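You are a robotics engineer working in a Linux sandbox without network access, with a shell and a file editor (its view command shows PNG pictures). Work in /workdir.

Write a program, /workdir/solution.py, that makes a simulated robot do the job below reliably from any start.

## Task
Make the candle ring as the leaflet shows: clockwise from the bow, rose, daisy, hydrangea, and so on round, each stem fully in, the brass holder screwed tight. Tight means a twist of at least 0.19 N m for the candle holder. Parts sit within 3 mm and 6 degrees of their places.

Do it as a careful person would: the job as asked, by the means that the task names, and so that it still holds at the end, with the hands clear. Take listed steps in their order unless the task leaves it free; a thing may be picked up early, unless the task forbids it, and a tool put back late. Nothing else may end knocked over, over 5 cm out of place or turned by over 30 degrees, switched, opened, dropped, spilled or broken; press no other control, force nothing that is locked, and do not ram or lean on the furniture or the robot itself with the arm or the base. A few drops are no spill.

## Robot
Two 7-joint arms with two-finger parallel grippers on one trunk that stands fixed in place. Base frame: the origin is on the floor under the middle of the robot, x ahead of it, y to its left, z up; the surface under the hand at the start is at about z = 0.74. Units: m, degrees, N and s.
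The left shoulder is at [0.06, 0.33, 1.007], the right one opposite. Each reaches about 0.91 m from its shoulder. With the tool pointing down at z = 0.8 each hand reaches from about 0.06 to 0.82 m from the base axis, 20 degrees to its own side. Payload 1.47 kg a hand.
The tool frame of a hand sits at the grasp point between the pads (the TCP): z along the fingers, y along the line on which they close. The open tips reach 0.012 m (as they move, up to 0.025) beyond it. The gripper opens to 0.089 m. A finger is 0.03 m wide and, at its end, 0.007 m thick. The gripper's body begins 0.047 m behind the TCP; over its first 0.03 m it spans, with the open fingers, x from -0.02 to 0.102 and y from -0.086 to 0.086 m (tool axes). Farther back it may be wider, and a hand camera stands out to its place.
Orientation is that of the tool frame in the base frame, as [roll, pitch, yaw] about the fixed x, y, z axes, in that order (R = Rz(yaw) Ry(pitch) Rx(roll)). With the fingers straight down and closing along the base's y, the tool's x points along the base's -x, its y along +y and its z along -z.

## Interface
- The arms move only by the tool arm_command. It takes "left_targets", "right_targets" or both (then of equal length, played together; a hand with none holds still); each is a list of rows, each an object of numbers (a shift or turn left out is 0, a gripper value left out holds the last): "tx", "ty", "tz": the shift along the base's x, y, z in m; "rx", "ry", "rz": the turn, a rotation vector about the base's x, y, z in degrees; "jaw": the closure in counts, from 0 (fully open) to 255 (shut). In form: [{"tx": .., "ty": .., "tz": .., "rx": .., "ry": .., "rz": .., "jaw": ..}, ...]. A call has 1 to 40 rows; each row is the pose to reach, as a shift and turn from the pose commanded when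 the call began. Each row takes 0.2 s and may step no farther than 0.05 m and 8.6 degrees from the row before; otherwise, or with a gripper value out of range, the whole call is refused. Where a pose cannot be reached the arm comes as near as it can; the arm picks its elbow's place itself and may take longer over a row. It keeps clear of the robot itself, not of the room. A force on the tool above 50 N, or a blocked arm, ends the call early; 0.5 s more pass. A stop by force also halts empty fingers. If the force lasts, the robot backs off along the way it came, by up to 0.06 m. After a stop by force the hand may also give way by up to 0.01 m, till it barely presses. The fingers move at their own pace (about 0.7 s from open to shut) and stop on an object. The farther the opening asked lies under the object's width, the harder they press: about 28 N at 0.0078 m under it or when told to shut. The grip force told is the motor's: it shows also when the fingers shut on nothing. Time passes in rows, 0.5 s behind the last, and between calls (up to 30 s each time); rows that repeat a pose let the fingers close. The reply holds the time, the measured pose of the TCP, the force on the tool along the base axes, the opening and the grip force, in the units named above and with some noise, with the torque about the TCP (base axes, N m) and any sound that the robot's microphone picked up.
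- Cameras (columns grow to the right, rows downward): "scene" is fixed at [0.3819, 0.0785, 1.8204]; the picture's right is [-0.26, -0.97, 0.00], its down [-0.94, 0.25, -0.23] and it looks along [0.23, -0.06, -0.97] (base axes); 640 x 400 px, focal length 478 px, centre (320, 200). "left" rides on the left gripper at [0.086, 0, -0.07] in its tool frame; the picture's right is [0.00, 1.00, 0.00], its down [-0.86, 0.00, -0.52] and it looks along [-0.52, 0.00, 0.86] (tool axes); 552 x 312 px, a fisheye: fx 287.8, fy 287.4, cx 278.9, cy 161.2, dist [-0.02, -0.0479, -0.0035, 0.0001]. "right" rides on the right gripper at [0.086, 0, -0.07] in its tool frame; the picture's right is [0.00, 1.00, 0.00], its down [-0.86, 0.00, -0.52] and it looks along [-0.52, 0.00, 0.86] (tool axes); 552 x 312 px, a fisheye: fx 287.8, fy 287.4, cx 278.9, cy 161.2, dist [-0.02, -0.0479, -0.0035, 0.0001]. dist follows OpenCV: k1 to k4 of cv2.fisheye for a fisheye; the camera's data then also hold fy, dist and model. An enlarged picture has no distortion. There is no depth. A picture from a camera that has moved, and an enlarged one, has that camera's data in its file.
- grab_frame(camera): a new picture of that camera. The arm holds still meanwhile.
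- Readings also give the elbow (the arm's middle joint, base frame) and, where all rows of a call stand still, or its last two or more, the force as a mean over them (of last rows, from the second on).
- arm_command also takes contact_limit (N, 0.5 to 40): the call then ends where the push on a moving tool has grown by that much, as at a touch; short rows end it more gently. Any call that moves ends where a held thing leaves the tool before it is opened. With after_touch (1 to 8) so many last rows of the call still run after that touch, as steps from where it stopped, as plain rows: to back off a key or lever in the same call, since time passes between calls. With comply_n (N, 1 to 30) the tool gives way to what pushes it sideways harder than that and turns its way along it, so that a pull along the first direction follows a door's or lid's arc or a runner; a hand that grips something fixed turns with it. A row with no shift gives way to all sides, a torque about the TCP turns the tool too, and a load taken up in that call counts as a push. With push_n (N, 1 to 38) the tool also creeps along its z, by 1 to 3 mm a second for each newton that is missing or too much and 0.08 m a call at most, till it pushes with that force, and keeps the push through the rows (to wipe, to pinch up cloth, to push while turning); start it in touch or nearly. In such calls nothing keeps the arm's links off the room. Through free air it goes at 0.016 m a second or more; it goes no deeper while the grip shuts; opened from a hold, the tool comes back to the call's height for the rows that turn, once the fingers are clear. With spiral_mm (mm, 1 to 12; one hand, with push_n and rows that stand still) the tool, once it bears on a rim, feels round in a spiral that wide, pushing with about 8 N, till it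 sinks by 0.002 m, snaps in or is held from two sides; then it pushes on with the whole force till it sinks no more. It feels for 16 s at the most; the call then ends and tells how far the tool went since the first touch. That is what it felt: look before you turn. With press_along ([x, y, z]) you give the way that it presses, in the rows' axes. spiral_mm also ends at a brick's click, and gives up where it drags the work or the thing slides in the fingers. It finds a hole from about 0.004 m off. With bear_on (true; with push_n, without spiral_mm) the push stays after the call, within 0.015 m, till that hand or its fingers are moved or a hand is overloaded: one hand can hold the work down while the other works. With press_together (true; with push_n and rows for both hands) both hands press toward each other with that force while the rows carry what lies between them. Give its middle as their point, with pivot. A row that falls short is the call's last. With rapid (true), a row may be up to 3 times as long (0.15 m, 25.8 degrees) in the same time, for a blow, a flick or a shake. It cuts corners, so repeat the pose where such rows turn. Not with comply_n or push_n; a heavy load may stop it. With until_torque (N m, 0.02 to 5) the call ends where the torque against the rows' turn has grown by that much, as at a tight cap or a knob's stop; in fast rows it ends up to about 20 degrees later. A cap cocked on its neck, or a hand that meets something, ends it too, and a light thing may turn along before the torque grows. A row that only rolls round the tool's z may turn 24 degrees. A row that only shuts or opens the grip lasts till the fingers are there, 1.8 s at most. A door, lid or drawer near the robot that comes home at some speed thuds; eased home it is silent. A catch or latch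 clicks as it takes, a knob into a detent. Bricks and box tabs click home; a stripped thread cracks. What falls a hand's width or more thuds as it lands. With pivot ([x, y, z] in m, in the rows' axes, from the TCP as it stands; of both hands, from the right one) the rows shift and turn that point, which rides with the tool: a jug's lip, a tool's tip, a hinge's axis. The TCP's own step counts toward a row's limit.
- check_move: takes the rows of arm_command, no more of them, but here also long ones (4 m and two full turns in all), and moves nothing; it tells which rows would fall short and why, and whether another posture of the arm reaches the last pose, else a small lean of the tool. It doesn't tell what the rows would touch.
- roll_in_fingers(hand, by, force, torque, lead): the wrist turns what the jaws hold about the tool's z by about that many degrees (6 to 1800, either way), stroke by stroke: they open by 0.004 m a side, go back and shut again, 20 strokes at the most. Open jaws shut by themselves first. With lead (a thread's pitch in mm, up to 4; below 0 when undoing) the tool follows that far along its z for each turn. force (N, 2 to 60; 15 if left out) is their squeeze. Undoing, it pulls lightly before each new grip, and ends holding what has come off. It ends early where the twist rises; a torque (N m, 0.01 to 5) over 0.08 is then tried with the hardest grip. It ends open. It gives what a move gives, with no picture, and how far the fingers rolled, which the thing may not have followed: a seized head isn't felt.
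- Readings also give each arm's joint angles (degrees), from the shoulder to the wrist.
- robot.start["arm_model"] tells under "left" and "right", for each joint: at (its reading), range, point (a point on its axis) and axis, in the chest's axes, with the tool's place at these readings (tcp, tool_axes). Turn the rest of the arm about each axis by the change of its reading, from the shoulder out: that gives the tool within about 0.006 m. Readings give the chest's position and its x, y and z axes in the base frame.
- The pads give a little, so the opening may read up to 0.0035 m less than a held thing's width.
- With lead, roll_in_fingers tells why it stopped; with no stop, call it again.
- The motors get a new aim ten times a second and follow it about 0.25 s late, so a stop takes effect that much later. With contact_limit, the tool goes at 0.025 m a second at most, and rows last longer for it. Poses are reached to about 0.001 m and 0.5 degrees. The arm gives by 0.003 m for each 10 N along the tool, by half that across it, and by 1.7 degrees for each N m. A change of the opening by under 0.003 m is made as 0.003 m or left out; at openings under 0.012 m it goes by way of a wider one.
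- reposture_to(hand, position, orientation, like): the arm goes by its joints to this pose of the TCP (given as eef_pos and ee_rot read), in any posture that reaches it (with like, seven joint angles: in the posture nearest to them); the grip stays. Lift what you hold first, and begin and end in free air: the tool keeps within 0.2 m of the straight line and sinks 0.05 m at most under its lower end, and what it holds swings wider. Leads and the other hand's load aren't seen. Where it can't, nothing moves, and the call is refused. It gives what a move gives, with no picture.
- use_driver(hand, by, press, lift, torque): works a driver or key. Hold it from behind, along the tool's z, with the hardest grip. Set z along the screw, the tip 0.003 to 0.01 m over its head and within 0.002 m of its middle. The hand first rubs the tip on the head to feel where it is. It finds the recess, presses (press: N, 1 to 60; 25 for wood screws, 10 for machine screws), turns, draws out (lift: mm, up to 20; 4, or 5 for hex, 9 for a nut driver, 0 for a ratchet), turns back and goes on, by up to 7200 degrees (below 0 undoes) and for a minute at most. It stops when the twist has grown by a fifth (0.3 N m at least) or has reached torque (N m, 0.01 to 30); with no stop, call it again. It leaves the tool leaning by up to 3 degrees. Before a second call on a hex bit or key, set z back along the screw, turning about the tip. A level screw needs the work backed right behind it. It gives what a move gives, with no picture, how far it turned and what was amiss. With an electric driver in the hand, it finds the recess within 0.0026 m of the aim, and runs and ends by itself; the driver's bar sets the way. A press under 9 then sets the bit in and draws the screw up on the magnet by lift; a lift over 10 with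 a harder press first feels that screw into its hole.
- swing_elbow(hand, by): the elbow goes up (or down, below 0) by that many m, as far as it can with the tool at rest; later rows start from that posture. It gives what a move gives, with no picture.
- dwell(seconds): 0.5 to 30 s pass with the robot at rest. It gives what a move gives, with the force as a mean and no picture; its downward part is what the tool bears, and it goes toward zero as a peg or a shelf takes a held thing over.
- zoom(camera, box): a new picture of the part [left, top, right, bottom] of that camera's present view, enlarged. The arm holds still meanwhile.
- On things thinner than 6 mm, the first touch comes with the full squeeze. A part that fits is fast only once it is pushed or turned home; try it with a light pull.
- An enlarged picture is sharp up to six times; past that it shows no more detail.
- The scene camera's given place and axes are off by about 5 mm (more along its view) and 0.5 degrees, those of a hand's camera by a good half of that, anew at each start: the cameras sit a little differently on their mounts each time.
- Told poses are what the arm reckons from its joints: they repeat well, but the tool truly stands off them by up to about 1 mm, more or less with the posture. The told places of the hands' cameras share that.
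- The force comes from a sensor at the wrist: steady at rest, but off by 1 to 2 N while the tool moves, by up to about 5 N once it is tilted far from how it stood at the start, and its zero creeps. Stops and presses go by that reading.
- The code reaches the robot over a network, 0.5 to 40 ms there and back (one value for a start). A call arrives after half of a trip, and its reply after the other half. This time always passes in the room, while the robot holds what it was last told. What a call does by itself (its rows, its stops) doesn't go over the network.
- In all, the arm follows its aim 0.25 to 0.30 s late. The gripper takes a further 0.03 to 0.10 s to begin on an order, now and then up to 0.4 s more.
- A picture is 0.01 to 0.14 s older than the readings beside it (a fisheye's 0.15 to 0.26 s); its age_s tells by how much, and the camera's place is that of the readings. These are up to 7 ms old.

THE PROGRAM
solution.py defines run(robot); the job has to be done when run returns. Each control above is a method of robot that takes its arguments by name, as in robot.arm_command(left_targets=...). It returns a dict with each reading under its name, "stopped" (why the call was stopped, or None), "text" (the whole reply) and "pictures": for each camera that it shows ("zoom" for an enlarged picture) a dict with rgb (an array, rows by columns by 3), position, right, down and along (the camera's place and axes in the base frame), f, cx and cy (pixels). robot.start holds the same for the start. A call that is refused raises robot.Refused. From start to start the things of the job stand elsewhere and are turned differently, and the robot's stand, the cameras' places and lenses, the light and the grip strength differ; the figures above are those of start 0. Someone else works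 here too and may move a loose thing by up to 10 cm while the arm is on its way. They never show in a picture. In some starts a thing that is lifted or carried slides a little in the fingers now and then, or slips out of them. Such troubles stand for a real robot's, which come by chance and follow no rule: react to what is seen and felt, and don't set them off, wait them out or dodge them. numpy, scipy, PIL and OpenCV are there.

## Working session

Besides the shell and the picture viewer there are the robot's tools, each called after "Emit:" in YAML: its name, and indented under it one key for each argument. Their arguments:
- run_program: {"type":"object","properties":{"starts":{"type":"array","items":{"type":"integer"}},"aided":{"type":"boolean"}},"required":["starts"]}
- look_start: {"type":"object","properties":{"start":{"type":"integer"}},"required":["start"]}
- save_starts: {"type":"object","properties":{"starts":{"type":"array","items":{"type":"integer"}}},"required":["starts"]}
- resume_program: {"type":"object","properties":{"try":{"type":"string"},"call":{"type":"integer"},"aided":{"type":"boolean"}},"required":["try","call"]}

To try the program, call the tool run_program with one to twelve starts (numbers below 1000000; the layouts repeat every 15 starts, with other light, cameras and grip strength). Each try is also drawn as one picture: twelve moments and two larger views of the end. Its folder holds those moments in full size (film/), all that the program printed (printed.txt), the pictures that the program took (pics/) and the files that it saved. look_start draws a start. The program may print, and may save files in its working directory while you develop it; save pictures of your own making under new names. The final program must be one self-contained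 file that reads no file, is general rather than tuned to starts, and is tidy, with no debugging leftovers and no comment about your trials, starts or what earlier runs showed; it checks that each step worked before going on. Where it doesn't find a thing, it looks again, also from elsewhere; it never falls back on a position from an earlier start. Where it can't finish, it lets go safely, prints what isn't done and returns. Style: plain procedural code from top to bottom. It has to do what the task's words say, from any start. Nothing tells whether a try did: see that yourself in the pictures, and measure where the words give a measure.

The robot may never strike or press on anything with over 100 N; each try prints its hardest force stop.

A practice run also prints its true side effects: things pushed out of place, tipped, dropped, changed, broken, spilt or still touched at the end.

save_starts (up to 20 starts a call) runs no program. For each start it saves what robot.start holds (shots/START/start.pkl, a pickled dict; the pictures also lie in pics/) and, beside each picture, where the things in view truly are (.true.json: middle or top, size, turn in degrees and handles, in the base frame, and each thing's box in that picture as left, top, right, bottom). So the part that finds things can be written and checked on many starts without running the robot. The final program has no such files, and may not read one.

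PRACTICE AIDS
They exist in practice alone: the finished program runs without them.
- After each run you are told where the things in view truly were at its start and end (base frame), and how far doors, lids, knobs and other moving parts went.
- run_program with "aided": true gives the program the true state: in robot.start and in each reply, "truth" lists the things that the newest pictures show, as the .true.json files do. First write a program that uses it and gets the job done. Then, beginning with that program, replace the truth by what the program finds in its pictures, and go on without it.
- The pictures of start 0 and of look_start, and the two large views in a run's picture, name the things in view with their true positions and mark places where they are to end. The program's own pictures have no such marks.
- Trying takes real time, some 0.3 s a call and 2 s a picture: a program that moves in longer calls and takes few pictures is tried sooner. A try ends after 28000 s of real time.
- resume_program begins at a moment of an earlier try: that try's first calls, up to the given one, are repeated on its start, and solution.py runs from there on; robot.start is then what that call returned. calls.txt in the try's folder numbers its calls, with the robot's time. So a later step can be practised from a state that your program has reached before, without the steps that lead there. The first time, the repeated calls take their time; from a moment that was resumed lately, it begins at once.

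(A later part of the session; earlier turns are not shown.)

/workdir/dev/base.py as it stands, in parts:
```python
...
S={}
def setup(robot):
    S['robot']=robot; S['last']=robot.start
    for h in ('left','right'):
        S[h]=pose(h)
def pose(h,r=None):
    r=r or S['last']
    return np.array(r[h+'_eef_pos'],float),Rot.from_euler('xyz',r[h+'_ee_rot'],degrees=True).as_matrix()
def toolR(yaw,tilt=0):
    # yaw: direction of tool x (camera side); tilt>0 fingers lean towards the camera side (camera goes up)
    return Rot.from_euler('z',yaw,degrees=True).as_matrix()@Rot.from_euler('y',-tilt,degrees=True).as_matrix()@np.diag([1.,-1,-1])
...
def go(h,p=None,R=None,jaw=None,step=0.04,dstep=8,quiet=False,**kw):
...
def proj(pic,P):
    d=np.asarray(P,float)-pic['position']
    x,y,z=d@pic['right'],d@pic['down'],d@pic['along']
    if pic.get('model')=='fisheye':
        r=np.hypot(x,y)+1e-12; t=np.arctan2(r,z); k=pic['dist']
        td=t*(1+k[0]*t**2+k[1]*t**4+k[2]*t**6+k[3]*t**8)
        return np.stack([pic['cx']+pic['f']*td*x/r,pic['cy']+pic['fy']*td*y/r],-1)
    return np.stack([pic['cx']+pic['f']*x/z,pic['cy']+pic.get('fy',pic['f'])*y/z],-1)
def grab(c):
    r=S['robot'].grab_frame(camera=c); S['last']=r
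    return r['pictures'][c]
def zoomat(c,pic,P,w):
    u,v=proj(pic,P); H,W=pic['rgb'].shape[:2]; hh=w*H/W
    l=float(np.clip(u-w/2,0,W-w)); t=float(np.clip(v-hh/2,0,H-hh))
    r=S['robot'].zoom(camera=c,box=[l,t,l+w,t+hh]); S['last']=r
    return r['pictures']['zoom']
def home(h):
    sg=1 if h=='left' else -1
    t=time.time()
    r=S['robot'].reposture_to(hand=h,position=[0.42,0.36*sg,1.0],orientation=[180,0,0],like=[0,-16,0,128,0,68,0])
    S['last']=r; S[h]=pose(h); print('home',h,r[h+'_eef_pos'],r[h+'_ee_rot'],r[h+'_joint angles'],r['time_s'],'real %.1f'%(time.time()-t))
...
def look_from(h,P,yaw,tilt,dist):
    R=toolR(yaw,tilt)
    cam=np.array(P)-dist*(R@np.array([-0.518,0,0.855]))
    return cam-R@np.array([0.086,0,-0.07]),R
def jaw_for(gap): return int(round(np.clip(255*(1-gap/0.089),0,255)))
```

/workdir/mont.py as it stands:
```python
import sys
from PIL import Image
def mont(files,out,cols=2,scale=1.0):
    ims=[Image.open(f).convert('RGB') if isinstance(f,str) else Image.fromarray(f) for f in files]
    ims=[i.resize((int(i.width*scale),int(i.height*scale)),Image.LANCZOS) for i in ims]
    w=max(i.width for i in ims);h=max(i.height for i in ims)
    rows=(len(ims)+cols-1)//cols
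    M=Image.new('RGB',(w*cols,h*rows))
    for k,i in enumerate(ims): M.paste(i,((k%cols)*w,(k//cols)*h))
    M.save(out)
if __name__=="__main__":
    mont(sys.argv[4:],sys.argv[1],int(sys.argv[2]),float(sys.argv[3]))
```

View /workdir/pics/a.png

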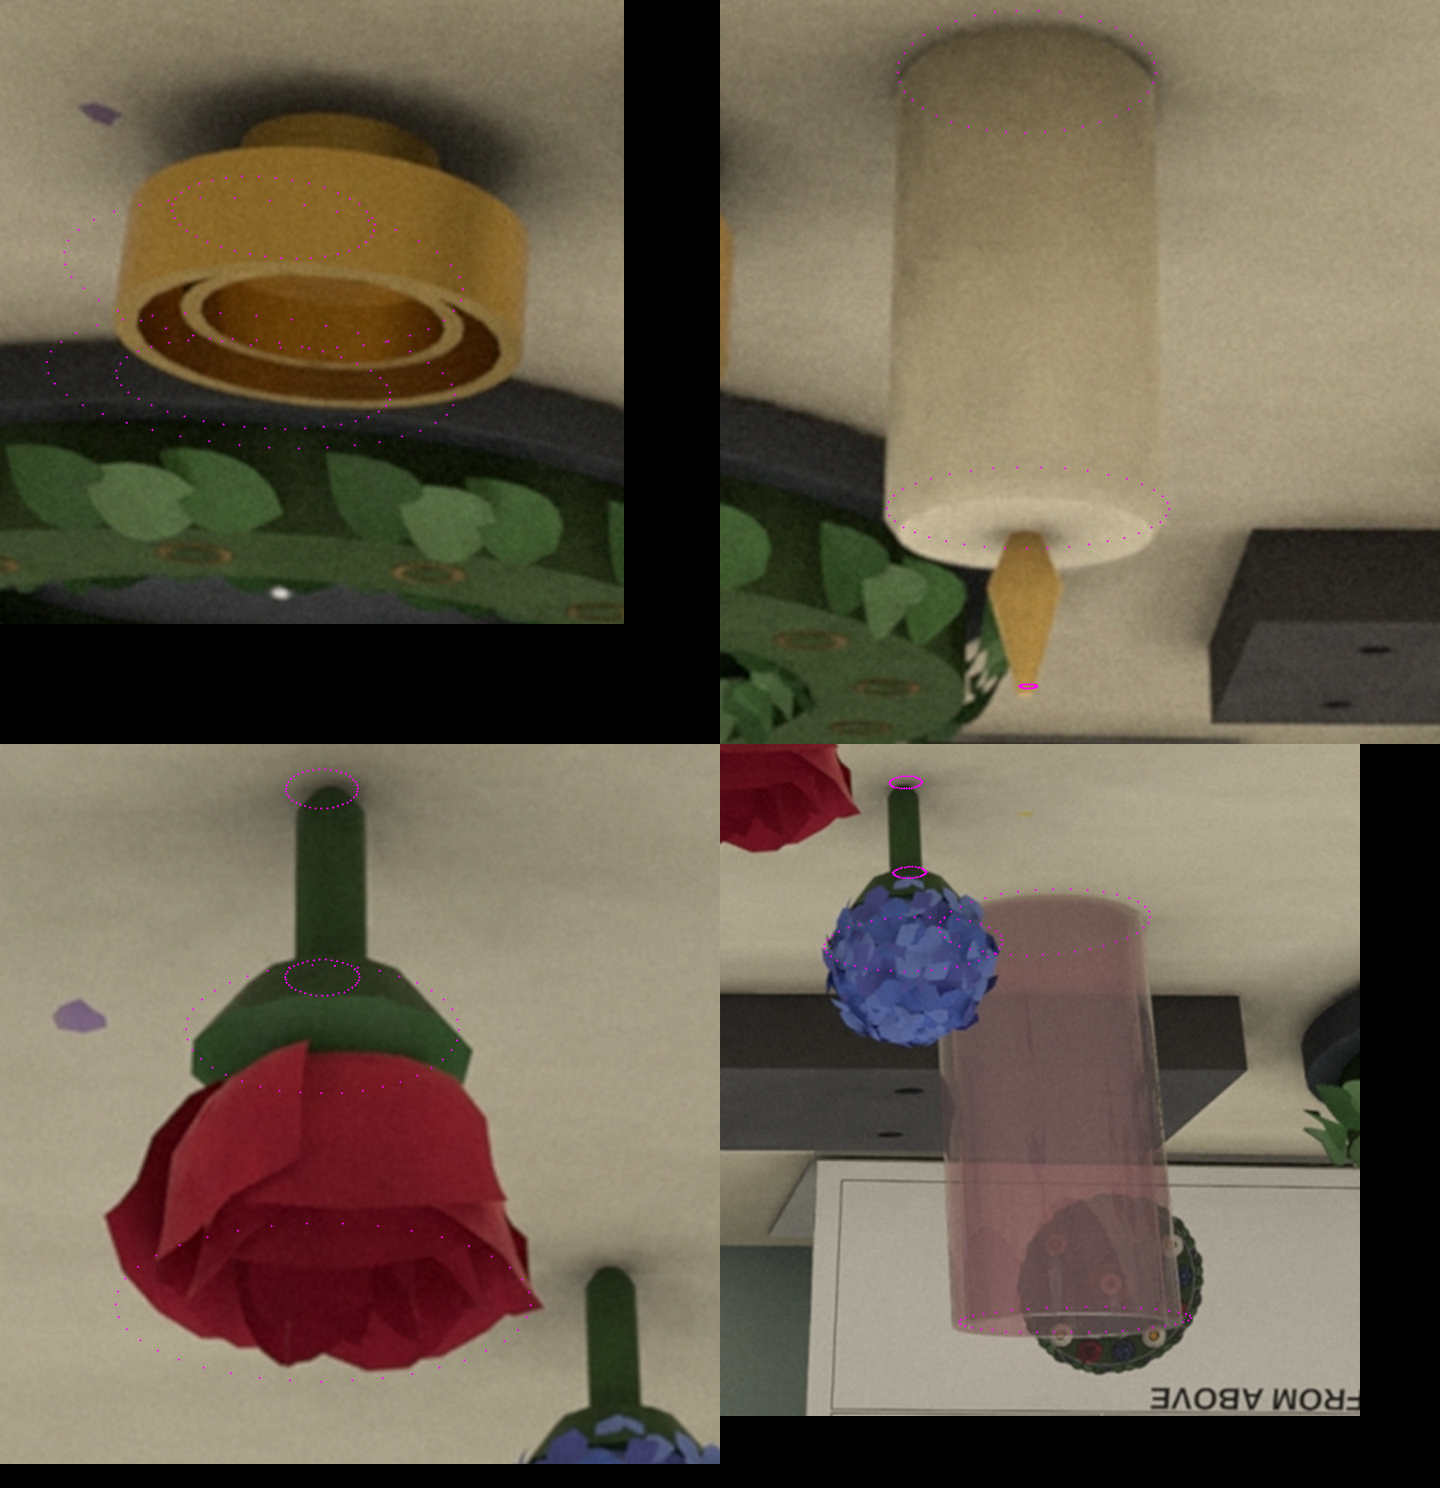

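```bash
cd /workdir && cat >> dev/base.py <<'EOF'
def fine(h,p,R=None,**kw):
    R=S[h][1] if R is None else R
    go(h,p,R,quiet=True,**kw)
    pm,Rm=pose(h)
    pc,Rc=S[h]
    go(h,pc+(np.array(p)-pm),R@Rm.T@Rc,quiet=True)
    print('fine',np.round((pose(h)[0]-p)*1000,2),np.round(Rot.from_matrix(pose(h)[1]@R.T).as_rotvec(degrees=True),2))
def st(h,tag=''):
    r=S['last']; print(tag,h,r[h+'_eef_pos'],r[h+'_ee_rot'],'F',r[h+'_force'],'T',r[h+'_torque'],'gap',r[h+'_finger_gap'],r[h+'_grip_force'],r['stopped'],r['time_s'],[ (k,v) for k,v in r.items() if not k.startswith(('left_','right_','left j','right j','chest','text','time','pict','stopped','truth'))])
def tr(name,P):
    T=[t for t in S['last'].get('truth',[]) if name in t['name']]
    if T: t=min(T,key=lambda t:np.linalg.norm(np.array(t['centre'][:2])-P[:2])); print('   truth',t)
EOF
cat > dev/e3.py <<'EOF'
def hole(k):
    a=np.radians(175.8-k*360/13); return np.array([0.7035+0.088*np.cos(a),0.0573+0.088*np.sin(a)]),np.degrees(a)
def run(robot):
    setup(robot)
    home('left');home('right')
    h='left'
    for name,P,k,off in (('rose',[0.634,0.27],1,0),('hydr',[0.558,0.334],3,0.0015),('bow',[0.659,0.394],0,0.003)):
        go(h,[*P,0.87],toolR(0),jaw=jaw_for(0.05),quiet=True)
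        fine(h,[*P,0.788],step=0.02)
        pic=grab(h);zoomat(h,pic,[*P,0.77],170)
        go(h,jaw=jaw_for(0.036),quiet=True);st(h,'36')
        go(h,jaw=255,quiet=True);st(h,'shut')
        zoomat(h,pic,[*P,0.77],170);tr(name,P)
        go(h,[*P,0.86],quiet=True);st(h,'up')
        zoomat(h,pic,[*P,0.77],170);tr(name,P)
        H,a=hole(k); yaw=(a+90+90)%180-90
        H=H+off*np.array([np.cos(np.radians(yaw)),np.sin(np.radians(yaw))])
        go(h,[*H,0.86],toolR(yaw),quiet=True)
        fine(h,[*H,0.824])
        pic=grab(h);zoomat(h,pic,[*H,0.785],170);tr(name,H)
        for z in np.arange(0.821,0.7955,-0.002):
            r=go(h,[*(S[h][0][:2]),z],quiet=True);st(h,'%.3f'%z)
            if r[h+'_force'][2]>25: break
        zoomat(h,pic,[*H,0.785],170);tr(name,H)
        go(h,jaw=jaw_for(0.04),quiet=True);st(h,'open')
        go(h,[*H,0.87],quiet=True)
        pic=grab(h);zoomat(h,pic,[*H,0.785],170);tr(name,H);tr('moss',H)
EOF
cat dev/base.py dev/e3.py > solution.py
```

```text
(no output)
```

Emit:
run_program:
  starts: [1]
  aided: true

```text
start 1: the program ran to its end; ended at 85 s after 101 calls; force stops 0; side effects: none; picture: runs/006_start1/film.png
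truly, at the start (base frame, m): moss ring base middle [0.704, 0.057, 0.756], turned -94.0 degrees; daisy pick middle [0.854, 0.508, 0.763], turned -49.0 degrees; rose pick middle [0.634, 0.27, 0.763], turned 26.0 degrees; hydrangea pick middle [0.558, 0.334, 0.763], turned 111.0 degrees; bow pick middle [0.659, 0.394, 0.763], turned -67.0 degrees; rose pick middle [0.488, 0.35, 0.763], turned 45.0 degrees; daisy pick middle [0.894, 0.307, 0.763], turned -132.0 degrees; hydrangea pick middle [0.625, 0.484, 0.763], turned 179.0 degrees; rose pick middle [0.454, -0.214, 0.763], turned -49.0 degrees; hydrangea pick middle [0.728, -0.34, 0.763], turned 166.0 degrees; daisy pick middle [0.799, -0.32, 0.763], turned -44.0 degrees; daisy pick middle [0.655, -0.315, 0.763], turned -172.0 degrees; hydrangea pick middle [0.556, -0.181, 0.763], turned 32.0 degrees; rose pick middle [0.538, -0.028, 0.763], turned 96.0 degrees; battery candle middle [0.5, 0.172, 0.778], turned 155.0 degrees; candle chimney middle [0.639, -0.141, 0.784], turned 177.0 degrees
truly, at the end (base frame, m): moss ring base middle [0.704, 0.057, 0.756], turned -94.0 degrees; daisy pick middle [0.854, 0.508, 0.763], turned -49.0 degrees; rose pick middle [0.629, 0.103, 0.776], turned 84.0 degrees; hydrangea pick middle [0.7, 0.145, 0.776], turned 113.0 degrees; bow pick middle [0.616, 0.064, 0.776], turned 18.0 degrees; rose pick middle [0.488, 0.35, 0.763], turned 45.0 degrees; daisy pick middle [0.894, 0.307, 0.763], turned -132.0 degrees; hydrangea pick middle [0.625, 0.484, 0.763], turned 179.0 degrees; rose pick middle [0.454, -0.214, 0.763], turned -49.0 degrees; hydrangea pick middle [0.728, -0.34, 0.763], turned 166.0 degrees; daisy pick middle [0.799, -0.32, 0.763], turned -44.0 degrees; daisy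 pick middle [0.655, -0.315, 0.763], turned -172.0 degrees; hydrangea pick middle [0.556, -0.181, 0.763], turned 32.0 degrees; rose pick middle [0.538, -0.028, 0.763], turned 96.0 degrees; battery candle middle [0.5, 0.172, 0.778], turned 155.0 degrees; candle chimney middle [0.639, -0.141, 0.784], turned 177.0 degrees
entre': [0.659, 0.394, 0.836], 'size': [0.032, 0.032, 0.047], 'yaw': -68.0, 'tilt': 0, 'foot_top_z': [0.813, 0.86]}
fine [ 1.04 -0.34  0.1 ] [ 0.01  0.2  -0.  ]
   truth {'name': 'bow pick', 'centre': [0.617, 0.067, 0.8], 'size': [0.032, 0.032, 0.047], 'yaw': 18.0, 'tilt': 0, 'foot_top_z': [0.776, 0.823]}
0.821 left [0.6167, 0.0664, 0.821] [-179.8, 0.0, 85.8] F [-0.3, 0.0, 0.0] T [0.0, -0.05, 0.0] gap 0.0313 25.0 None 73.2 []
0.819 left [0.6168, 0.066, 0.8195] [-179.8, 0.0, 85.8] F [-0.3, -0.1, 1.4] T [-0.01, -0.03, 0.0] gap 0.0313 24.9 None 74.0 []
0.817 left [0.6168, 0.0656, 0.8191] [-179.8, 0.0, 85.8] F [-0.9, -0.2, 3.0] T [0.0, 0.01, 0.0] gap 0.0313 24.8 None 74.7 []
0.815 left [0.6162, 0.065, 0.8184] [180.0, 0.1, 85.8] F [-0.3, -1.2, 2.5] T [-0.13, 0.06, -0.01] gap 0.0313 24.4 None 75.5 []
0.813 left [0.6159, 0.0638, 0.814] [180.0, 0.3, 85.7] F [1.2, -3.2, 0.7] T [-0.16, -0.1, -0.01] gap 0.0313 25.1 None 76.3 []
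0.811 left [0.6159, 0.0638, 0.8117] [-179.9, 0.2, 85.7] F [1.5, -3.4, 0.9] T [-0.16, -0.1, 0.0] gap 0.0313 24.4 None 77.0 []
0.809 left [0.6163, 0.0638, 0.81] [-179.8, 0.2, 85.7] F [1.0, -2.9, 0.2] T [-0.13, -0.03, 0.0] gap 0.0313 25.2 None 77.8 []
0.807 left [0.6161, 0.0637, 0.8076] [-180.0, 0.2, 85.7] F [1.1, -3.1, 0.6] T [-0.12, -0.07, 0.0] gap 0.0313 24.7 None 78.6 []
0.805 left [0.6162, 0.0637, 0.806] [-179.8, 0.2, 85.7] F [0.5, -2.9, 0.8] T [-0.08, 0.0, 0.0] gap 0.0313 24.3 None 79.3 []
0.803 left [0.6161, 0.0636, 0.8037] [-179.8, 0.2, 85.7] F [0.8, -3.2, 0.3] T [-0.07, 0.0, 0.0] gap 0.0313 25.1 None 80.1 []
0.801 left [0.6158, 0.064, 0.8027] [-180.0, 0.2, 85.7] F [1.3, -3.4, 1.1] T [-0.08, -0.06, 0.0] gap 0.0313 25.0 None 80.9 []
0.799 left [0.6161, 0.0636, 0.8011] [-179.8, 0.1, 85.8] F [-0.4, -2.4, 2.9] T [-0.07, 0.02, -0.01] gap 0.0313 25.2 None 81.6 []
0.797 left [0.616, 0.0636, 0.8011] [-180.0, 0.2, 85.8] F [-0.8, -2.0, 6.1] T [-0.07, 0.03, 0.0] gap 0.0313 24.8 None 82.4 []
   truth {'name': 'bow pick', 'centre': [0.616, 0.064, 0.777], 'size': [0.032, 0.032, 0.047], 'yaw': 18.0, 'tilt': 0, 'foot_top_z': [0.753, 0.8]}
open left [0.6159, 0.0637, 0.801] [-179.9, 0.2, 85.8] F [0.1, -0.1, 0.1] T [0.01, 0.01, -0.01] gap 0.0397 0.1 None 83.8 []
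   truth {'name': 'bow pick', 'centre': [0.616, 0.064, 0.776], 'size': [0.032, 0.032, 0.047], 'yaw': 18.0, 'tilt': 0, 'foot_top_z': [0.753, 0.8]}
   truth {'name': 'moss ring base', 'centre': [0.704, 0.057, 0.756], 'size': [0.226, 0.226, 0.032], 'yaw': -94.0, 'tilt': 0, 'foot_top_z': [0.74, 0.772]}
```

```bash
cd /workdir; cat runs/006*/printed.txt | cut -c1-200 | sed 's/left //; s/None//; s/\[\]//'; python3 mont.py pics/a.png 6 0.55 runs/006*/pics/*zoom.png
```

```text
home [0.4201, 0.36, 1.0001] [179.9, 0.0, -0.1] [-2.7, -22.2, -1.9, 133.3, -0.7, 68.9, -4.3] 3.7 real 1.9
home right [0.4197, -0.3604, 1.0] [-179.9, -0.1, 0.1] [-3.7, -22.3, -1.1, 133.5, -0.3, 68.8, -4.6] 7.1 real 1.8
fine [0.1 0.7 0.2] [-0.1 -0.   0.3]
36 [0.634, 0.2702, 0.7881] [-179.6, -0.2, 0.3] F [-0.2, 0.1, 0.3] T [-0.02, -0.03, -0.01] gap 0.0359 0.1  14.2 
shut [0.634, 0.2702, 0.7881] [-179.6, -0.2, 0.3] F [-0.3, 0.0, 0.1] T [-0.01, -0.05, -0.01] gap 0.0313 25.6  15.1 
   truth {'name': 'rose pick', 'centre': [0.634, 0.271, 0.764], 'size': [0.032, 0.032, 0.047], 'yaw': 26.0, 'tilt': 0, 'foot_top_z': [0.74, 0.787]}
up [0.6338, 0.2696, 0.8596] [-179.7, 0.0, 0.3] F [-0.2, -0.5, 0.0] T [0.05, -0.01, -0.01] gap 0.0313 21.2  16.1 
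   truth {'name': 'rose pick', 'centre': [0.633, 0.27, 0.835], 'size': [0.032, 0.032, 0.047], 'yaw': 26.0, 'tilt': 0, 'foot_top_z': [0.812, 0.859]}
fine [ 0.02 -0.19 -0.8 ] [-0.16 -0.26  0.39]
   truth {'name': 'rose pick', 'centre': [0.629, 0.104, 0.799], 'size': [0.032, 0.032, 0.047], 'yaw': 84.0, 'tilt': 1, 'foot_top_z': [0.775, 0.822]}
0.821 [0.6286, 0.1037, 0.8207] [179.7, 0.0, 58.5] F [-0.1, -0.1, -0.3] T [0.01, -0.02, -0.01] gap 0.0313 24.9  22.4 
0.819 [0.6285, 0.1037, 0.8186] [179.7, 0.0, 58.5] F [0.0, -0.1, -0.1] T [0.0, -0.01, 0.01] gap 0.0313 25.2  23.2 
0.817 [0.6286, 0.1038, 0.8163] [179.7, 0.0, 58.5] F [0.0, -0.1, -0.2] T [0.01, -0.01, 0.0] gap 0.0313 24.6  24.0 
0.815 [0.6285, 0.1037, 0.8144] [179.7, 0.0, 58.5] F [0.0, 0.2, -0.3] T [-0.03, -0.01, 0.0] gap 0.0313 24.8  24.7 
0.813 [0.6285, 0.1036, 0.8132] [179.7, -0.1, 58.5] F [0.2, 0.0, 0.0] T [0.0, 0.02, -0.01] gap 0.0313 24.7  25.5 
0.811 [0.6284, 0.1037, 0.8102] [179.8, 0.0, 58.5] F [-0.3, -0.2, 0.0] T [0.03, -0.06, 0.0] gap 0.0313 24.5  26.3 
0.809 [0.6286, 0.1036, 0.8093] [179.7, 0.0, 58.5] F [-0.1, -0.1, 0.1] T [0.01, -0.02, -0.01] gap 0.0313 24.7  27.1 
0.807 [0.6285, 0.1038, 0.8068] [179.7, 0.0, 58.5] F [-0.3, 0.1, 0.1] T [-0.03, -0.05, -0.01] gap 0.0313 24.8  27.8 
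0.805 [0.6285, 0.1037, 0.8048] [179.7, -0.1, 58.5] F [-0.3, 0.0, 0.0] T [0.0, -0.05, 0.0] gap 0.0313 24.6  28.6 
0.803 [0.6285, 0.1037, 0.8026] [179.7, 0.0, 58.5] F [0.1, 0.0, 0.1] T [0.01, 0.01, 0.0] gap 0.0313 25.2  29.3 
0.801 [0.6288, 0.1034, 0.8012] [179.7, -0.1, 58.5] F [-0.3, 0.1, 0.9] T [0.01, -0.02, 0.0] gap 0.0313 24.4  30.1 
0.799 [0.6291, 0.1033, 0.8012] [179.7, -0.1, 58.5] F [-1.0, 0.4, 3.6] T [0.01, 0.03, 0.0] gap 0.0313 24.7  30.9 
0.797 [0.6291, 0.1033, 0.8012] [179.6, -0.1, 58.5] F [-1.0, 0.4, 6.0] T [0.05, 0.06, 0.0] gap 0.0313 24.4  31.6 
   truth {'name': 'rose pick', 'centre': [0.629, 0.103, 0.777], 'size': [0.032, 0.032, 0.047], 'yaw': 84.0, 'tilt': 1, 'foot_top_z': [0.753, 0.8]}
open [0.6289, 0.1033, 0.8011] [179.8, 0.0, 58.5] F [0.0, 0.1, 0.1] T [-0.02, -0.01, 0.0] gap 0.04 0.0  33.1 
   truth {'name': 'rose pick', 'centre': [0.629, 0.103, 0.776], 'size': [0.032, 0.032, 0.047], 'yaw': 84.0, 'tilt': 0, 'foot_top_z': [0.753, 0.8]}
   truth {'name': 'moss ring base', 'centre': [0.704, 0.057, 0.756], 'size': [0.226, 0.226, 0.032], 'yaw': -94.0, 'tilt': 0, 'foot_top_z': [0.74, 0.772]}
fine [-0.1  0.1  0.1] [-0.2 -0.2 -0. ]
36 [0.5579, 0.3341, 0.7881] [179.8, -0.2, 0.0] F [-0.1, -0.2, 0.1] T [0.03, -0.02, 0.0] gap 0.0359 0.0  39.8 
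shut [0.5579, 0.3341, 0.7881] [179.8, -0.2, 0.0] F [0.0, 0.0, -0.1] T [0.0, -0.02, 0.0] gap 0.0308 25.0  40.8 
   truth {'name': 'hydrangea pick', 'centre': [0.558, 0.334, 0.764], 'size': [0.032, 0.032, 0.047], 'yaw': 111.0, 'tilt': 1, 'foot_top_z': [0.74, 0.788]}
up [0.5577, 0.3339, 0.8608] [179.8, -0.2, 0.0] F [0.1, -0.1, 0.4] T [0.01, 0.01, -0.01] gap 0.0308 24.7  41.9 
   truth {'name': 'hydrangea pick', 'centre': [0.558, 0.334, 0.836], 'size': [0.032, 0.032, 0.047], 'yaw': 111.0, 'tilt': 1, 'foot_top_z': [0.813, 0.86]}
fine [-0.22  0.63 -1.6 ] [ 0.01 -0.3  -0.22]
   truth {'name': 'hydrangea pick', 'centre': [0.701, 0.146, 0.798], 'size': [0.032, 0.032, 0.047], 'yaw': 113.0, 'tilt': 1, 'foot_top_z': [0.774, 0.822]}
0.821 [0.7005, 0.1458, 0.8211] [-180.0, -0.3, 2.5] F [-0.1, -0.1, 0.1] T [0.01, -0.02, 0.0] gap 0.0308 24.8  48.0 
0.819 [0.7004, 0.1463, 0.8188] [-180.0, -0.3, 2.5] F [0.1, 0.0, 0.2] T [0.0, 0.0, 0.0] gap 0.0308 25.1  48.8 
0.817 [0.7001, 0.1458, 0.8172] [-180.0, -0.3, 2.5] F [-0.8, 0.0, 0.7] T [-0.05, -0.04, -0.01] gap 0.0308 25.4  49.6 
0.815 [0.6994, 0.1455, 0.8144] [-180.0, -0.2, 2.5] F [-0.7, -0.6, -0.1] T [-0.03, 0.01, 0.0] gap 0.0308 25.1  50.5 
0.813 [0.6996, 0.1453, 0.8137] [-180.0, -0.3, 2.5] F [-0.6, -0.3, 0.3] T [-0.05, 0.02, 0.0] gap 0.0308 25.3  51.2 
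0.811 [0.6996, 0.1452, 0.8109] [-180.0, -0.1, 2.5] F [-1.7, -0.1, -0.4] T [-0.03, 0.06, -0.01] gap 0.0308 25.0  52.2 
0.809 [0.6997, 0.1454, 0.8093] [179.9, -0.2, 2.5] F [-2.0, -1.1, 0.7] T [-0.08, 0.09, 0.0] gap 0.0308 24.7  53.0 
0.807 [0.6997, 0.1456, 0.8074] [180.0, -0.3, 2.5] F [-1.2, -0.8, 0.7] T [-0.05, 0.0, 0.0] gap 0.0308 24.9  53.7 
0.805 [0.6995, 0.1454, 0.8049] [180.0, -0.3, 2.5] F [-0.4, -0.8, 0.1] T [0.0, 0.0, 0.0] gap 0.0308 25.1  54.5 
0.803 [0.6998, 0.1454, 0.803] [179.9, -0.2, 2.5] F [-1.5, -1.0, -0.1] T [-0.04, 0.05, 0.0] gap 0.0308 24.4  55.4 
0.801 [0.6996, 0.1454, 0.8015] [180.0, -0.3, 2.5] F [-1.1, -0.6, 0.5] T [-0.04, 0.01, -0.01] gap 0.0308 25.0  56.2 
0.799 [0.6997, 0.1452, 0.8008] [180.0, -0.3, 2.5] F [-1.6, -0.2, 2.7] T [-0.01, 0.03, 0.0] gap 0.0308 25.0  56.9 
0.797 [0.6998, 0.1452, 0.8008] [180.0, -0.3, 2.5] F [-3.9, -0.3, 6.1] T [0.01, 0.12, 0.01] gap 0.0308 24.8  57.7 
   truth {'name': 'hydrangea pick', 'centre': [0.7, 0.145, 0.777], 'size': [0.032, 0.032, 0.047], 'yaw': 113.0, 'tilt': 1, 'foot_top_z': [0.753, 0.8]}
open [0.6997, 0.1452, 0.8007] [180.0, -0.3, 2.5] F [-0.1, 0.1, 0.0] T [-0.02, -0.01, 0.0] gap 0.0405 0.1  59.1 
   truth {'name': 'hydrangea pick', 'centre': [0.7, 0.145, 0.776], 'size': [0.032, 0.032, 0.047], 'yaw': 113.0, 'tilt': 0, 'foot_top_z': [0.753, 0.8]}
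   truth {'name': 'moss ring base', 'centre': [0.704, 0.057, 0.756], 'size': [0.226, 0.226, 0.032], 'yaw': -94.0, 'tilt': 0, 'foot_top_z': [0.74, 0.772]}
fine [-0.1 -0.2  0. ] [0.2 0.  0.2]
36 [0.6589, 0.3939, 0.7881] [-179.8, 0.0, 0.2] F [-0.1, 0.0, 0.0] T [-0.01, -0.03, -0.01] gap 0.0356 0.3  65.8 
shut [0.6589, 0.3939, 0.7881] [-179.8, 0.0, 0.2] F [0.0, 0.1, -0.1] T [-0.02, 0.0, -0.01] gap 0.0313 25.2  66.7 
   truth {'name': 'bow pick', 'centre': [0.659, 0.394, 0.764], 'size': [0.032, 0.032, 0.047], 'yaw': -68.0, 'tilt': 0, 'foot_top_z': [0.74, 0.787]}
up [0.6586, 0.3934, 0.8608] [-179.8, 0.0, 0.2] F [0.1, 0.0, -0.1] T [0.0, 0.0, -0.01] gap 0.0313 24.9  67.9 
   truth {'name': 'bow pick', 'centre': [0.659, 0.394, 0.836], 'size': [0.032, 0.032, 0.047], 'yaw': -68.0, 'tilt': 0, 'foot_top_z': [0.813, 0.86]}
fine [ 1.04 -0.34  0.1 ] [ 0.01  0.2  -0.  ]
   truth {'name': 'bow pick', 'centre': [0.617, 0.067, 0.8], 'size': [0.032, 0.032, 0.047], 'yaw': 18.0, 'tilt': 0, 'foot_top_z': [0.776, 0.823]}
0.821 [0.6167, 0.0664, 0.821] [-179.8, 0.0, 85.8] F [-0.3, 0.0, 0.0] T [0.0, -0.05, 0.0] gap 0.0313 25.0  73.2 
0.819 [0.6168, 0.066, 0.8195] [-179.8, 0.0, 85.8] F [-0.3, -0.1, 1.4] T [-0.01, -0.03, 0.0] gap 0.0313 24.9  74.0 
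0.817 [0.6168, 0.0656, 0.8191] [-179.8, 0.0, 85.8] F [-0.9, -0.2, 3.0] T [0.0, 0.01, 0.0] gap 0.0313 24.8  74.7 
0.815 [0.6162, 0.065, 0.8184] [180.0, 0.1, 85.8] F [-0.3, -1.2, 2.5] T [-0.13, 0.06, -0.01] gap 0.0313 24.4  75.5 
0.813 [0.6159, 0.0638, 0.814] [180.0, 0.3, 85.7] F [1.2, -3.2, 0.7] T [-0.16, -0.1, -0.01] gap 0.0313 25.1  76.3 
0.811 [0.6159, 0.0638, 0.8117] [-179.9, 0.2, 85.7] F [1.5, -3.4, 0.9] T [-0.16, -0.1, 0.0] gap 0.0313 24.4  77.0 
0.809 [0.6163, 0.0638, 0.81] [-179.8, 0.2, 85.7] F [1.0, -2.9, 0.2] T [-0.13, -0.03, 0.0] gap 0.0313 25.2  77.8 
0.807 [0.6161, 0.0637, 0.8076] [-180.0, 0.2, 85.7] F [1.1, -3.1, 0.6] T [-0.12, -0.07, 0.0] gap 0.0313 24.7  78.6 
0.805 [0.6162, 0.0637, 0.806] [-179.8, 0.2, 85.7] F [0.5, -2.9, 0.8] T [-0.08, 0.0, 0.0] gap 0.0313 24.3  79.3 
0.803 [0.6161, 0.0636, 0.8037] [-179.8, 0.2, 85.7] F [0.8, -3.2, 0.3] T [-0.07, 0.0, 0.0] gap 0.0313 25.1  80.1 
0.801 [0.6158, 0.064, 0.8027] [-180.0, 0.2, 85.7] F [1.3, -3.4, 1.1] T [-0.08, -0.06, 0.0] gap 0.0313 25.0  80.9 
0.799 [0.6161, 0.0636, 0.8011] [-179.8, 0.1, 85.8] F [-0.4, -2.4, 2.9] T [-0.07, 0.02, -0.01] gap 0.0313 25.2  81.6 
0.797 [0.616, 0.0636, 0.8011] [-180.0, 0.2, 85.8] F [-0.8, -2.0, 6.1] T [-0.07, 0.03, 0.0] gap 0.0313 24.8  82.4 
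   truth {'name': 'bow pick', 'centre': [0.616, 0.064, 0.777], 'size': [0.032, 0.032, 0.047], 'yaw': 18.0, 'tilt': 0, 'foot_top_z': [0.753, 0.8]}
open [0.6159, 0.0637, 0.801] [-179.9, 0.2, 85.8] F [0.1, -0.1, 0.1] T [0.01, 0.01, -0.01] gap 0.0397 0.1  83.8 
   truth {'name': 'bow pick', 'centre': [0.616, 0.064, 0.776], 'size': [0.032, 0.032, 0.047], 'yaw': 18.0, 'tilt': 0, 'foot_top_z': [0.753, 0.8]}
   truth {'name': 'moss ring base', 'centre': [0.704, 0.057, 0.756], 'size': [0.226, 0.226, 0.032], 'yaw': -94.0, 'tilt': 0, 'foot_top_z': [0.74, 0.772]}
```

View /workdir/pics/a.png

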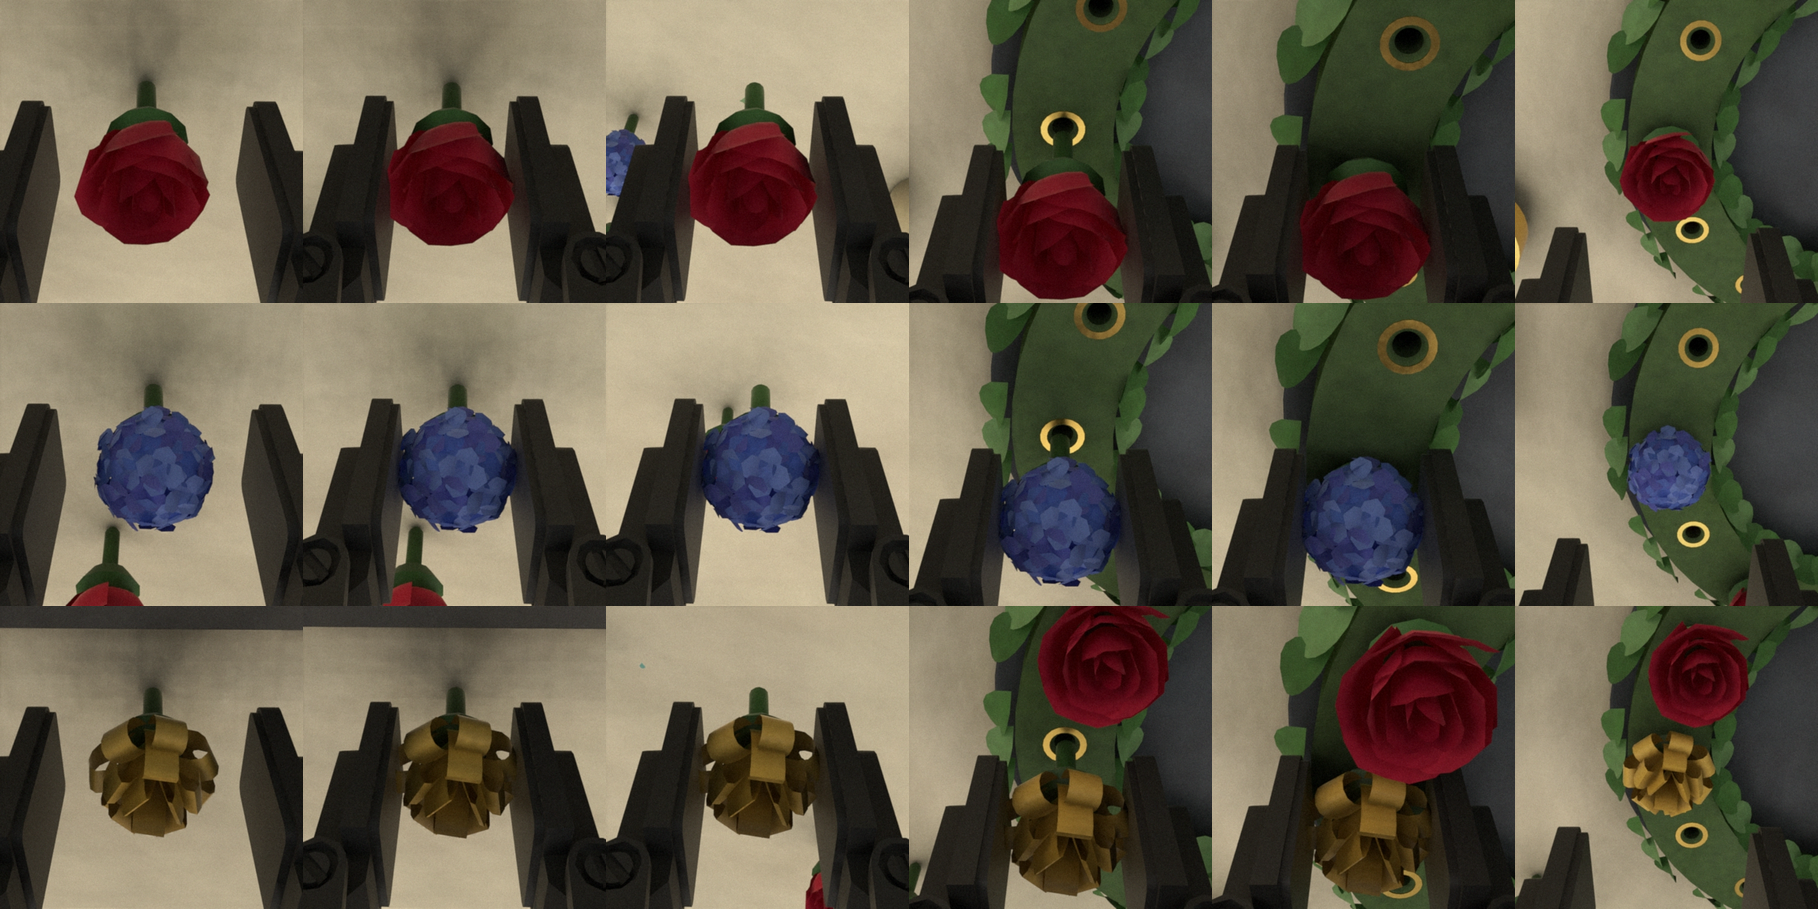

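```bash
cd /workdir && cat > dev/e4.py <<'EOF'
def corr(pic,d):
    B=np.stack([pic['right'],pic['down'],pic['along']],1); B=Rot.from_matrix(B).as_matrix(); q=dict(pic)
    q['position']=pic['position']+B@d[:3]; B=B@Rot.from_rotvec(d[3:]).as_matrix()
    q['right'],q['down'],q['along']=B.T; return q
def ortho(pic,c,half,res):
    g=np.arange(-half,half+1e-9,res)
    X,Y=np.meshgrid(g,g)
    P=np.stack([c[0]+X,c[1]+Y,np.full_like(X,c[2])],-1)
    uv=proj(pic,P).astype(np.float32)
    return cv2.remap(pic['rgb'],uv[...,0],uv[...,1],cv2.INTER_LINEAR).astype(np.float32),g
dl=np.array([-1.03,-2.9,-2,-3.1,1.1,1.1])/1000
def run(robot):
    setup(robot)
    home('left');home('right')
    h='left';P=np.array([0.52,0.107,0.766])
    go(h,*look_from(h,P,0,31,0.2),quiet=True)
    pic=grab(h);z=corr(zoomat(h,pic,P,130),dl)
    im,g=ortho(z,P,0.04,0.0002)
    m=(im[...,2]<0.55*im[...,0])
    c=max(cv2.findContours(m.astype(np.uint8),0,1)[0],key=len);(u,v),r=cv2.minEnclosingCircle(c)
    P=P[:2]+g[0]+np.array([u,v])*0.0002;print(P,r*0.0002)
    go(h,[*P,0.87],toolR(-70),jaw=jaw_for(0.07),quiet=True)
    go(h,[*P,0.7735],step=0.02,quiet=True);st(h)
    go(h,jaw=255,quiet=True);st(h,'shut')
    pic=grab(h);zoomat(h,pic,[*P,0.76],220)
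    go(h,[*P,0.86],quiet=True);robot.dwell(seconds=1);st(h,'up')
    C=np.array([0.7035,0.0573])
    go(h,[*C,0.86],toolR(-25),quiet=True)
    go(h,[*C,0.80],quiet=True);st(h)
    pic=grab(h);zoomat(h,pic,[*C,0.76],220)
    r=go(h,[*C,0.775],quiet=True,contact_limit=4);st(h,'touch')
    r=robot.arm_command(left_targets=[{}]*3,push_n=10,spiral_mm=4);S['last']=r;st(h,'spiral')
    zoomat(h,pic,[*C,0.76],220)
    for i in range(2):
        r=robot.roll_in_fingers(hand=h,by=1080,force=15,torque=0.3,lead=1.0);S['last']=r;st(h,'roll');tr('moss',C)
        pic=grab(h);zoomat(h,pic,[*C,0.76],220);tr('moss',C)
EOF
cat dev/base.py dev/e4.py > solution.py
```

```text
(no output)
```

Emit:
run_program:
  starts: [1]
  aided: true

```text
start 1: the program ran to its end; ended at 134 s after 25 calls; force stops 0; side effects: none; picture: runs/007_start1/film.png
truly, at the start (base frame, m): moss ring base middle [0.704, 0.057, 0.756], turned -94.0 degrees; daisy pick middle [0.854, 0.508, 0.763], turned -49.0 degrees; rose pick middle [0.634, 0.27, 0.763], turned 26.0 degrees; hydrangea pick middle [0.558, 0.334, 0.763], turned 111.0 degrees; bow pick middle [0.659, 0.394, 0.763], turned -67.0 degrees; rose pick middle [0.488, 0.35, 0.763], turned 45.0 degrees; daisy pick middle [0.894, 0.307, 0.763], turned -132.0 degrees; hydrangea pick middle [0.625, 0.484, 0.763], turned 179.0 degrees; rose pick middle [0.454, -0.214, 0.763], turned -49.0 degrees; hydrangea pick middle [0.728, -0.34, 0.763], turned 166.0 degrees; daisy pick middle [0.799, -0.32, 0.763], turned -44.0 degrees; daisy pick middle [0.655, -0.315, 0.763], turned -172.0 degrees; hydrangea pick middle [0.556, -0.181, 0.763], turned 32.0 degrees; rose pick middle [0.538, -0.028, 0.763], turned 96.0 degrees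; battery candle middle [0.5, 0.172, 0.778], turned 155.0 degrees; candle chimney middle [0.639, -0.141, 0.784], turned 177.0 degrees
truly, at the end (base frame, m): moss ring base middle [0.703, 0.059, 0.756], turned -97.0 degrees; daisy pick middle [0.854, 0.508, 0.763], turned -49.0 degrees; rose pick middle [0.634, 0.27, 0.763], turned 26.0 degrees; hydrangea pick middle [0.558, 0.334, 0.763], turned 111.0 degrees; bow pick middle [0.659, 0.394, 0.763], turned -67.0 degrees; daisy pick middle [0.894, 0.307, 0.763], turned -132.0 degrees; hydrangea pick middle [0.625, 0.484, 0.763], turned 179.0 degrees; rose pick middle [0.454, -0.214, 0.763], turned -49.0 degrees; hydrangea pick middle [0.728, -0.34, 0.763], turned 166.0 degrees; daisy pick middle [0.799, -0.32, 0.763], turned -44.0 degrees; daisy pick middle [0.655, -0.315, 0.763], turned -172.0 degrees; hydrangea pick middle [0.556, -0.181, 0.763], turned 32.0 degrees; rose pick middle [0.538, -0.028, 0.763], turned 96.0 degrees; battery candle middle [0.5, 0.172, 0.778], turned 155.0 degrees; candle chimney middle [0.639, -0.141, 0.784], turned 177.0 degrees; candle holder middle [0.703, 0.059, 0.766], turned -40.0 degrees
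home left [0.4197, 0.3602, 1.0005] [-179.7, 0.0, 0.1] [-2.1, -22.3, -2.2, 133.3, -1.2, 69.0, -3.6] 3.7 real 2.0
home right [0.4199, -0.3601, 0.9999] [-179.9, -0.1, -0.1] [-3.8, -22.3, -0.9, 133.4, -0.2, 68.8, -4.5] 7.1 real 1.8
[0.51921715 0.10602143] 0.027666769409179687
 left [0.5192, 0.1054, 0.7725] [179.8, 0.0, -70.1] F [-0.4, 0.0, 0.3] T [-0.01, -0.07, 0.0] gap 0.0699 0.1 None 13.6 []
shut left [0.5193, 0.1055, 0.7727] [179.9, 0.0, -70.1] F [-0.3, -0.1, 0.3] T [0.01, -0.05, 0.0] gap 0.0548 25.1 None 15.3 []
up left [0.5192, 0.1066, 0.8589] [179.8, 0.1, -70.0] F [0.0, 0.3, -1.4] T [-0.04, -0.02, 0.0] gap 0.0548 25.1 None 16.5 []
 left [0.7041, 0.057, 0.7998] [179.8, -0.1, -25.2] F [-0.1, -0.3, -0.4] T [0.04, -0.03, -0.01] gap 0.0548 24.7 None 20.8 []
touch left [0.7037, 0.0569, 0.7847] [179.8, -0.1, -25.1] F [-0.3, -0.5, 0.3] T [0.06, -0.03, 0.01] gap 0.0548 24.5 stopped in row 1 (left hand): the force on the tool changed by as much as was asked; the commanded pose now lies on the row's line, as far along as the tool got 22.4 []
spiral left [0.7022, 0.0578, 0.7845] [179.8, -0.7, -25.6] F [0.1, -0.1, 0.2] T [0.0, 0.0, 0.01] gap 0.0548 24.3 stopped in row 3 (left hand): it sank and bears again, or is held from two sides; the commanded pose is now the measured one 27.8 [('the left tool went since the first touch', [-0.0014, 0.0007, 0.0])]
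roll left [0.7021, 0.0583, 0.7832] [179.8, 0.5, 163.5] F [0.0, -0.1, 0.0] T [0.02, -0.01, 0.0] gap 0.0691 0.0 None 91.4 [('fingers rolled', 1070.0), ('strokes', 7)]
   truth {'name': 'moss ring base', 'centre': [0.703, 0.058, 0.756], 'size': [0.226, 0.226, 0.032], 'yaw': -94.0, 'tilt': 0, 'foot_top_z': [0.74, 0.772]}
   truth {'name': 'moss ring base', 'centre': [0.703, 0.058, 0.756], 'size': [0.226, 0.226, 0.032], 'yaw': -94.0, 'tilt': 0, 'foot_top_z': [0.74, 0.772]}
roll left [0.7024, 0.0588, 0.7833] [-179.7, -0.5, -27.7] F [-0.1, 0.2, 0.1] T [-0.03, -0.02, 0.0] gap 0.0691 0.1 the twist at the wrist rose to the torque asked for 134.2 [('fingers rolled', 363.0), ('strokes', 5)]
   truth {'name': 'moss ring base', 'centre': [0.703, 0.059, 0.756], 'size': [0.226, 0.226, 0.032], 'yaw': -97.0, 'tilt': 0, 'foot_top_z': [0.74, 0.772]}
   truth {'name': 'moss ring base', 'centre': [0.703, 0.059, 0.756], 'size': [0.226, 0.226, 0.032], 'yaw': -97.0, 'tilt': 0, 'foot_top_z': [0.74, 0.772]}
```

```bash
cd /workdir; head -8 runs/007*/printed.txt | cut -c1-200 | sed 's/left //; s/None//; s/\[\]//'; python3 mont.py pics/a.png 3 0.7 runs/007*/pics/*zoom.png
```

```text
home [0.4197, 0.3602, 1.0005] [-179.7, 0.0, 0.1] [-2.1, -22.3, -2.2, 133.3, -1.2, 69.0, -3.6] 3.7 real 2.0
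home right [0.4199, -0.3601, 0.9999] [-179.9, -0.1, -0.1] [-3.8, -22.3, -0.9, 133.4, -0.2, 68.8, -4.5] 7.1 real 1.8
[0.51921715 0.10602143] 0.027666769409179687
 [0.5192, 0.1054, 0.7725] [179.8, 0.0, -70.1] F [-0.4, 0.0, 0.3] T [-0.01, -0.07, 0.0] gap 0.0699 0.1  13.6 
shut [0.5193, 0.1055, 0.7727] [179.9, 0.0, -70.1] F [-0.3, -0.1, 0.3] T [0.01, -0.05, 0.0] gap 0.0548 25.1  15.3 
up [0.5192, 0.1066, 0.8589] [179.8, 0.1, -70.0] F [0.0, 0.3, -1.4] T [-0.04, -0.02, 0.0] gap 0.0548 25.1  16.5 
 [0.7041, 0.057, 0.7998] [179.8, -0.1, -25.2] F [-0.1, -0.3, -0.4] T [0.04, -0.03, -0.01] gap 0.0548 24.7  20.8 
touch [0.7037, 0.0569, 0.7847] [179.8, -0.1, -25.1] F [-0.3, -0.5, 0.3] T [0.06, -0.03, 0.01] gap 0.0548 24.5 stopped in row 1 (left hand): the force on the tool changed by as much as was asked; 
```

View /workdir/pics/a.png

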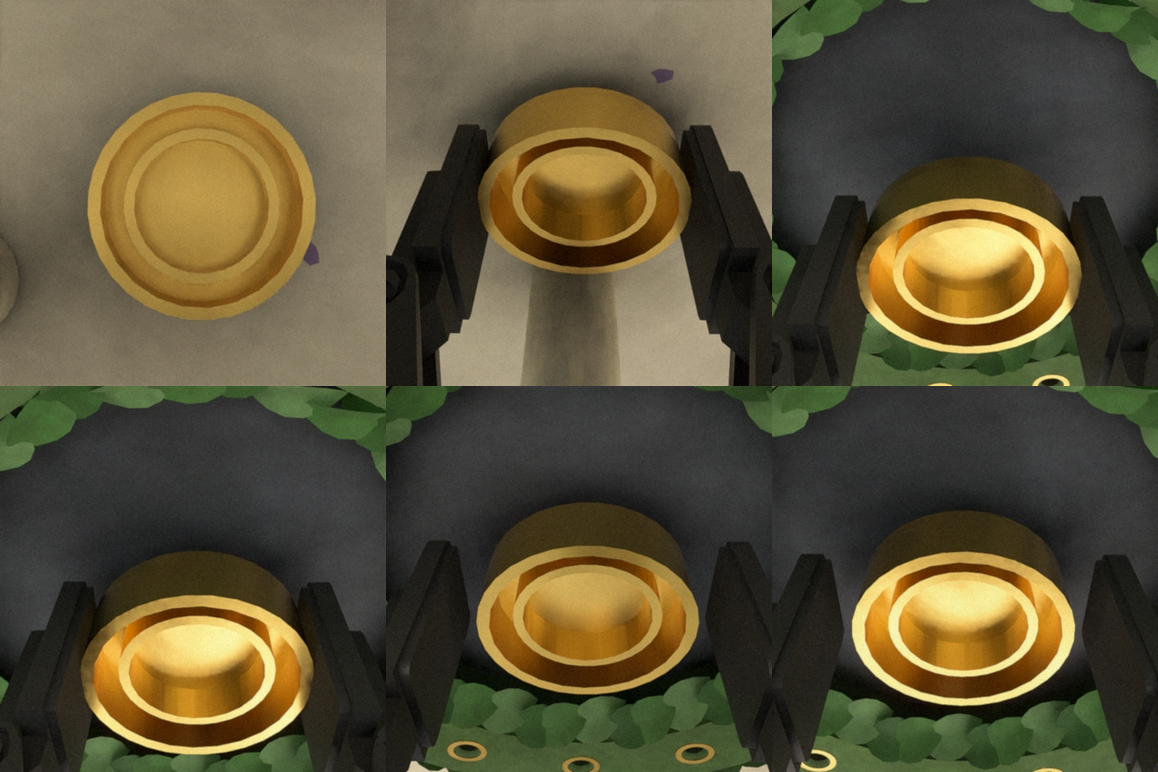

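```bash
cd /workdir && cat runs/007*/calls.txt | cut -c1-60 | tail -14; cat > dev/e5.py <<'EOF'
def run(robot):
    setup(robot)
    h='left';C=S[h][0].copy()
    pic=grab(h);tr('holder',C)
    tot=0;yaw=-25
    def turn(yaw,**kw): return go(h,S[h][0],toolR(yaw),quiet=True,dstep=20,**kw)
    for i in range(12):
        go(h,jaw=jaw_for(0.063),quiet=True)
        turn(60)
        go(h,jaw=255,quiet=True)
        r=go(h,S[h][0],toolR(-100),quiet=True,dstep=12,until_torque=0.08)
        a=60-r['left_ee_rot'][2]; tot+=a
        print(i,round(tot),r['left_eef_pos'],r['left_force'],r['left_torque'],(r['stopped'] or '')[:70],r['time_s'])
        if i%3==0 or r['stopped']: grab(h);tr('holder',C)
        if r['stopped']: break
    for i in range(12):
        y=S['last']['left_ee_rot'][2]
        if y<-120:
            go(h,jaw=jaw_for(0.063),quiet=True); turn(60); go(h,jaw=255,quiet=True); y=60
        r=go(h,S[h][0],Rot.from_euler('z',-4,degrees=True).as_matrix()@S[h][1],quiet=True)
        r=grab(h); T={t['name']:t for t in S['last']['truth']}
        print(S['last']['left_ee_rot'][2],S['last']['left_force'],S['last']['left_torque'],T['moss ring base']['yaw'],T.get('candle holder',{}).get('yaw'))
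    tr('holder',C)
EOF
cat dev/base.py dev/e5.py > solution.py
```

```text
12 18.1 s dwell
13 19.8 s arm_command
14 20.8 s arm_command
15 20.8 s grab_frame
16 20.8 s zoom
17 22.4 s arm_command
18 27.8 s arm_command
19 27.8 s zoom
20 91.4 s roll_in_fingers
21 91.4 s grab_frame
22 91.4 s zoom
23 134.2 s roll_in_fingers
24 134.3 s grab_frame
25 134.3 s zoom
```

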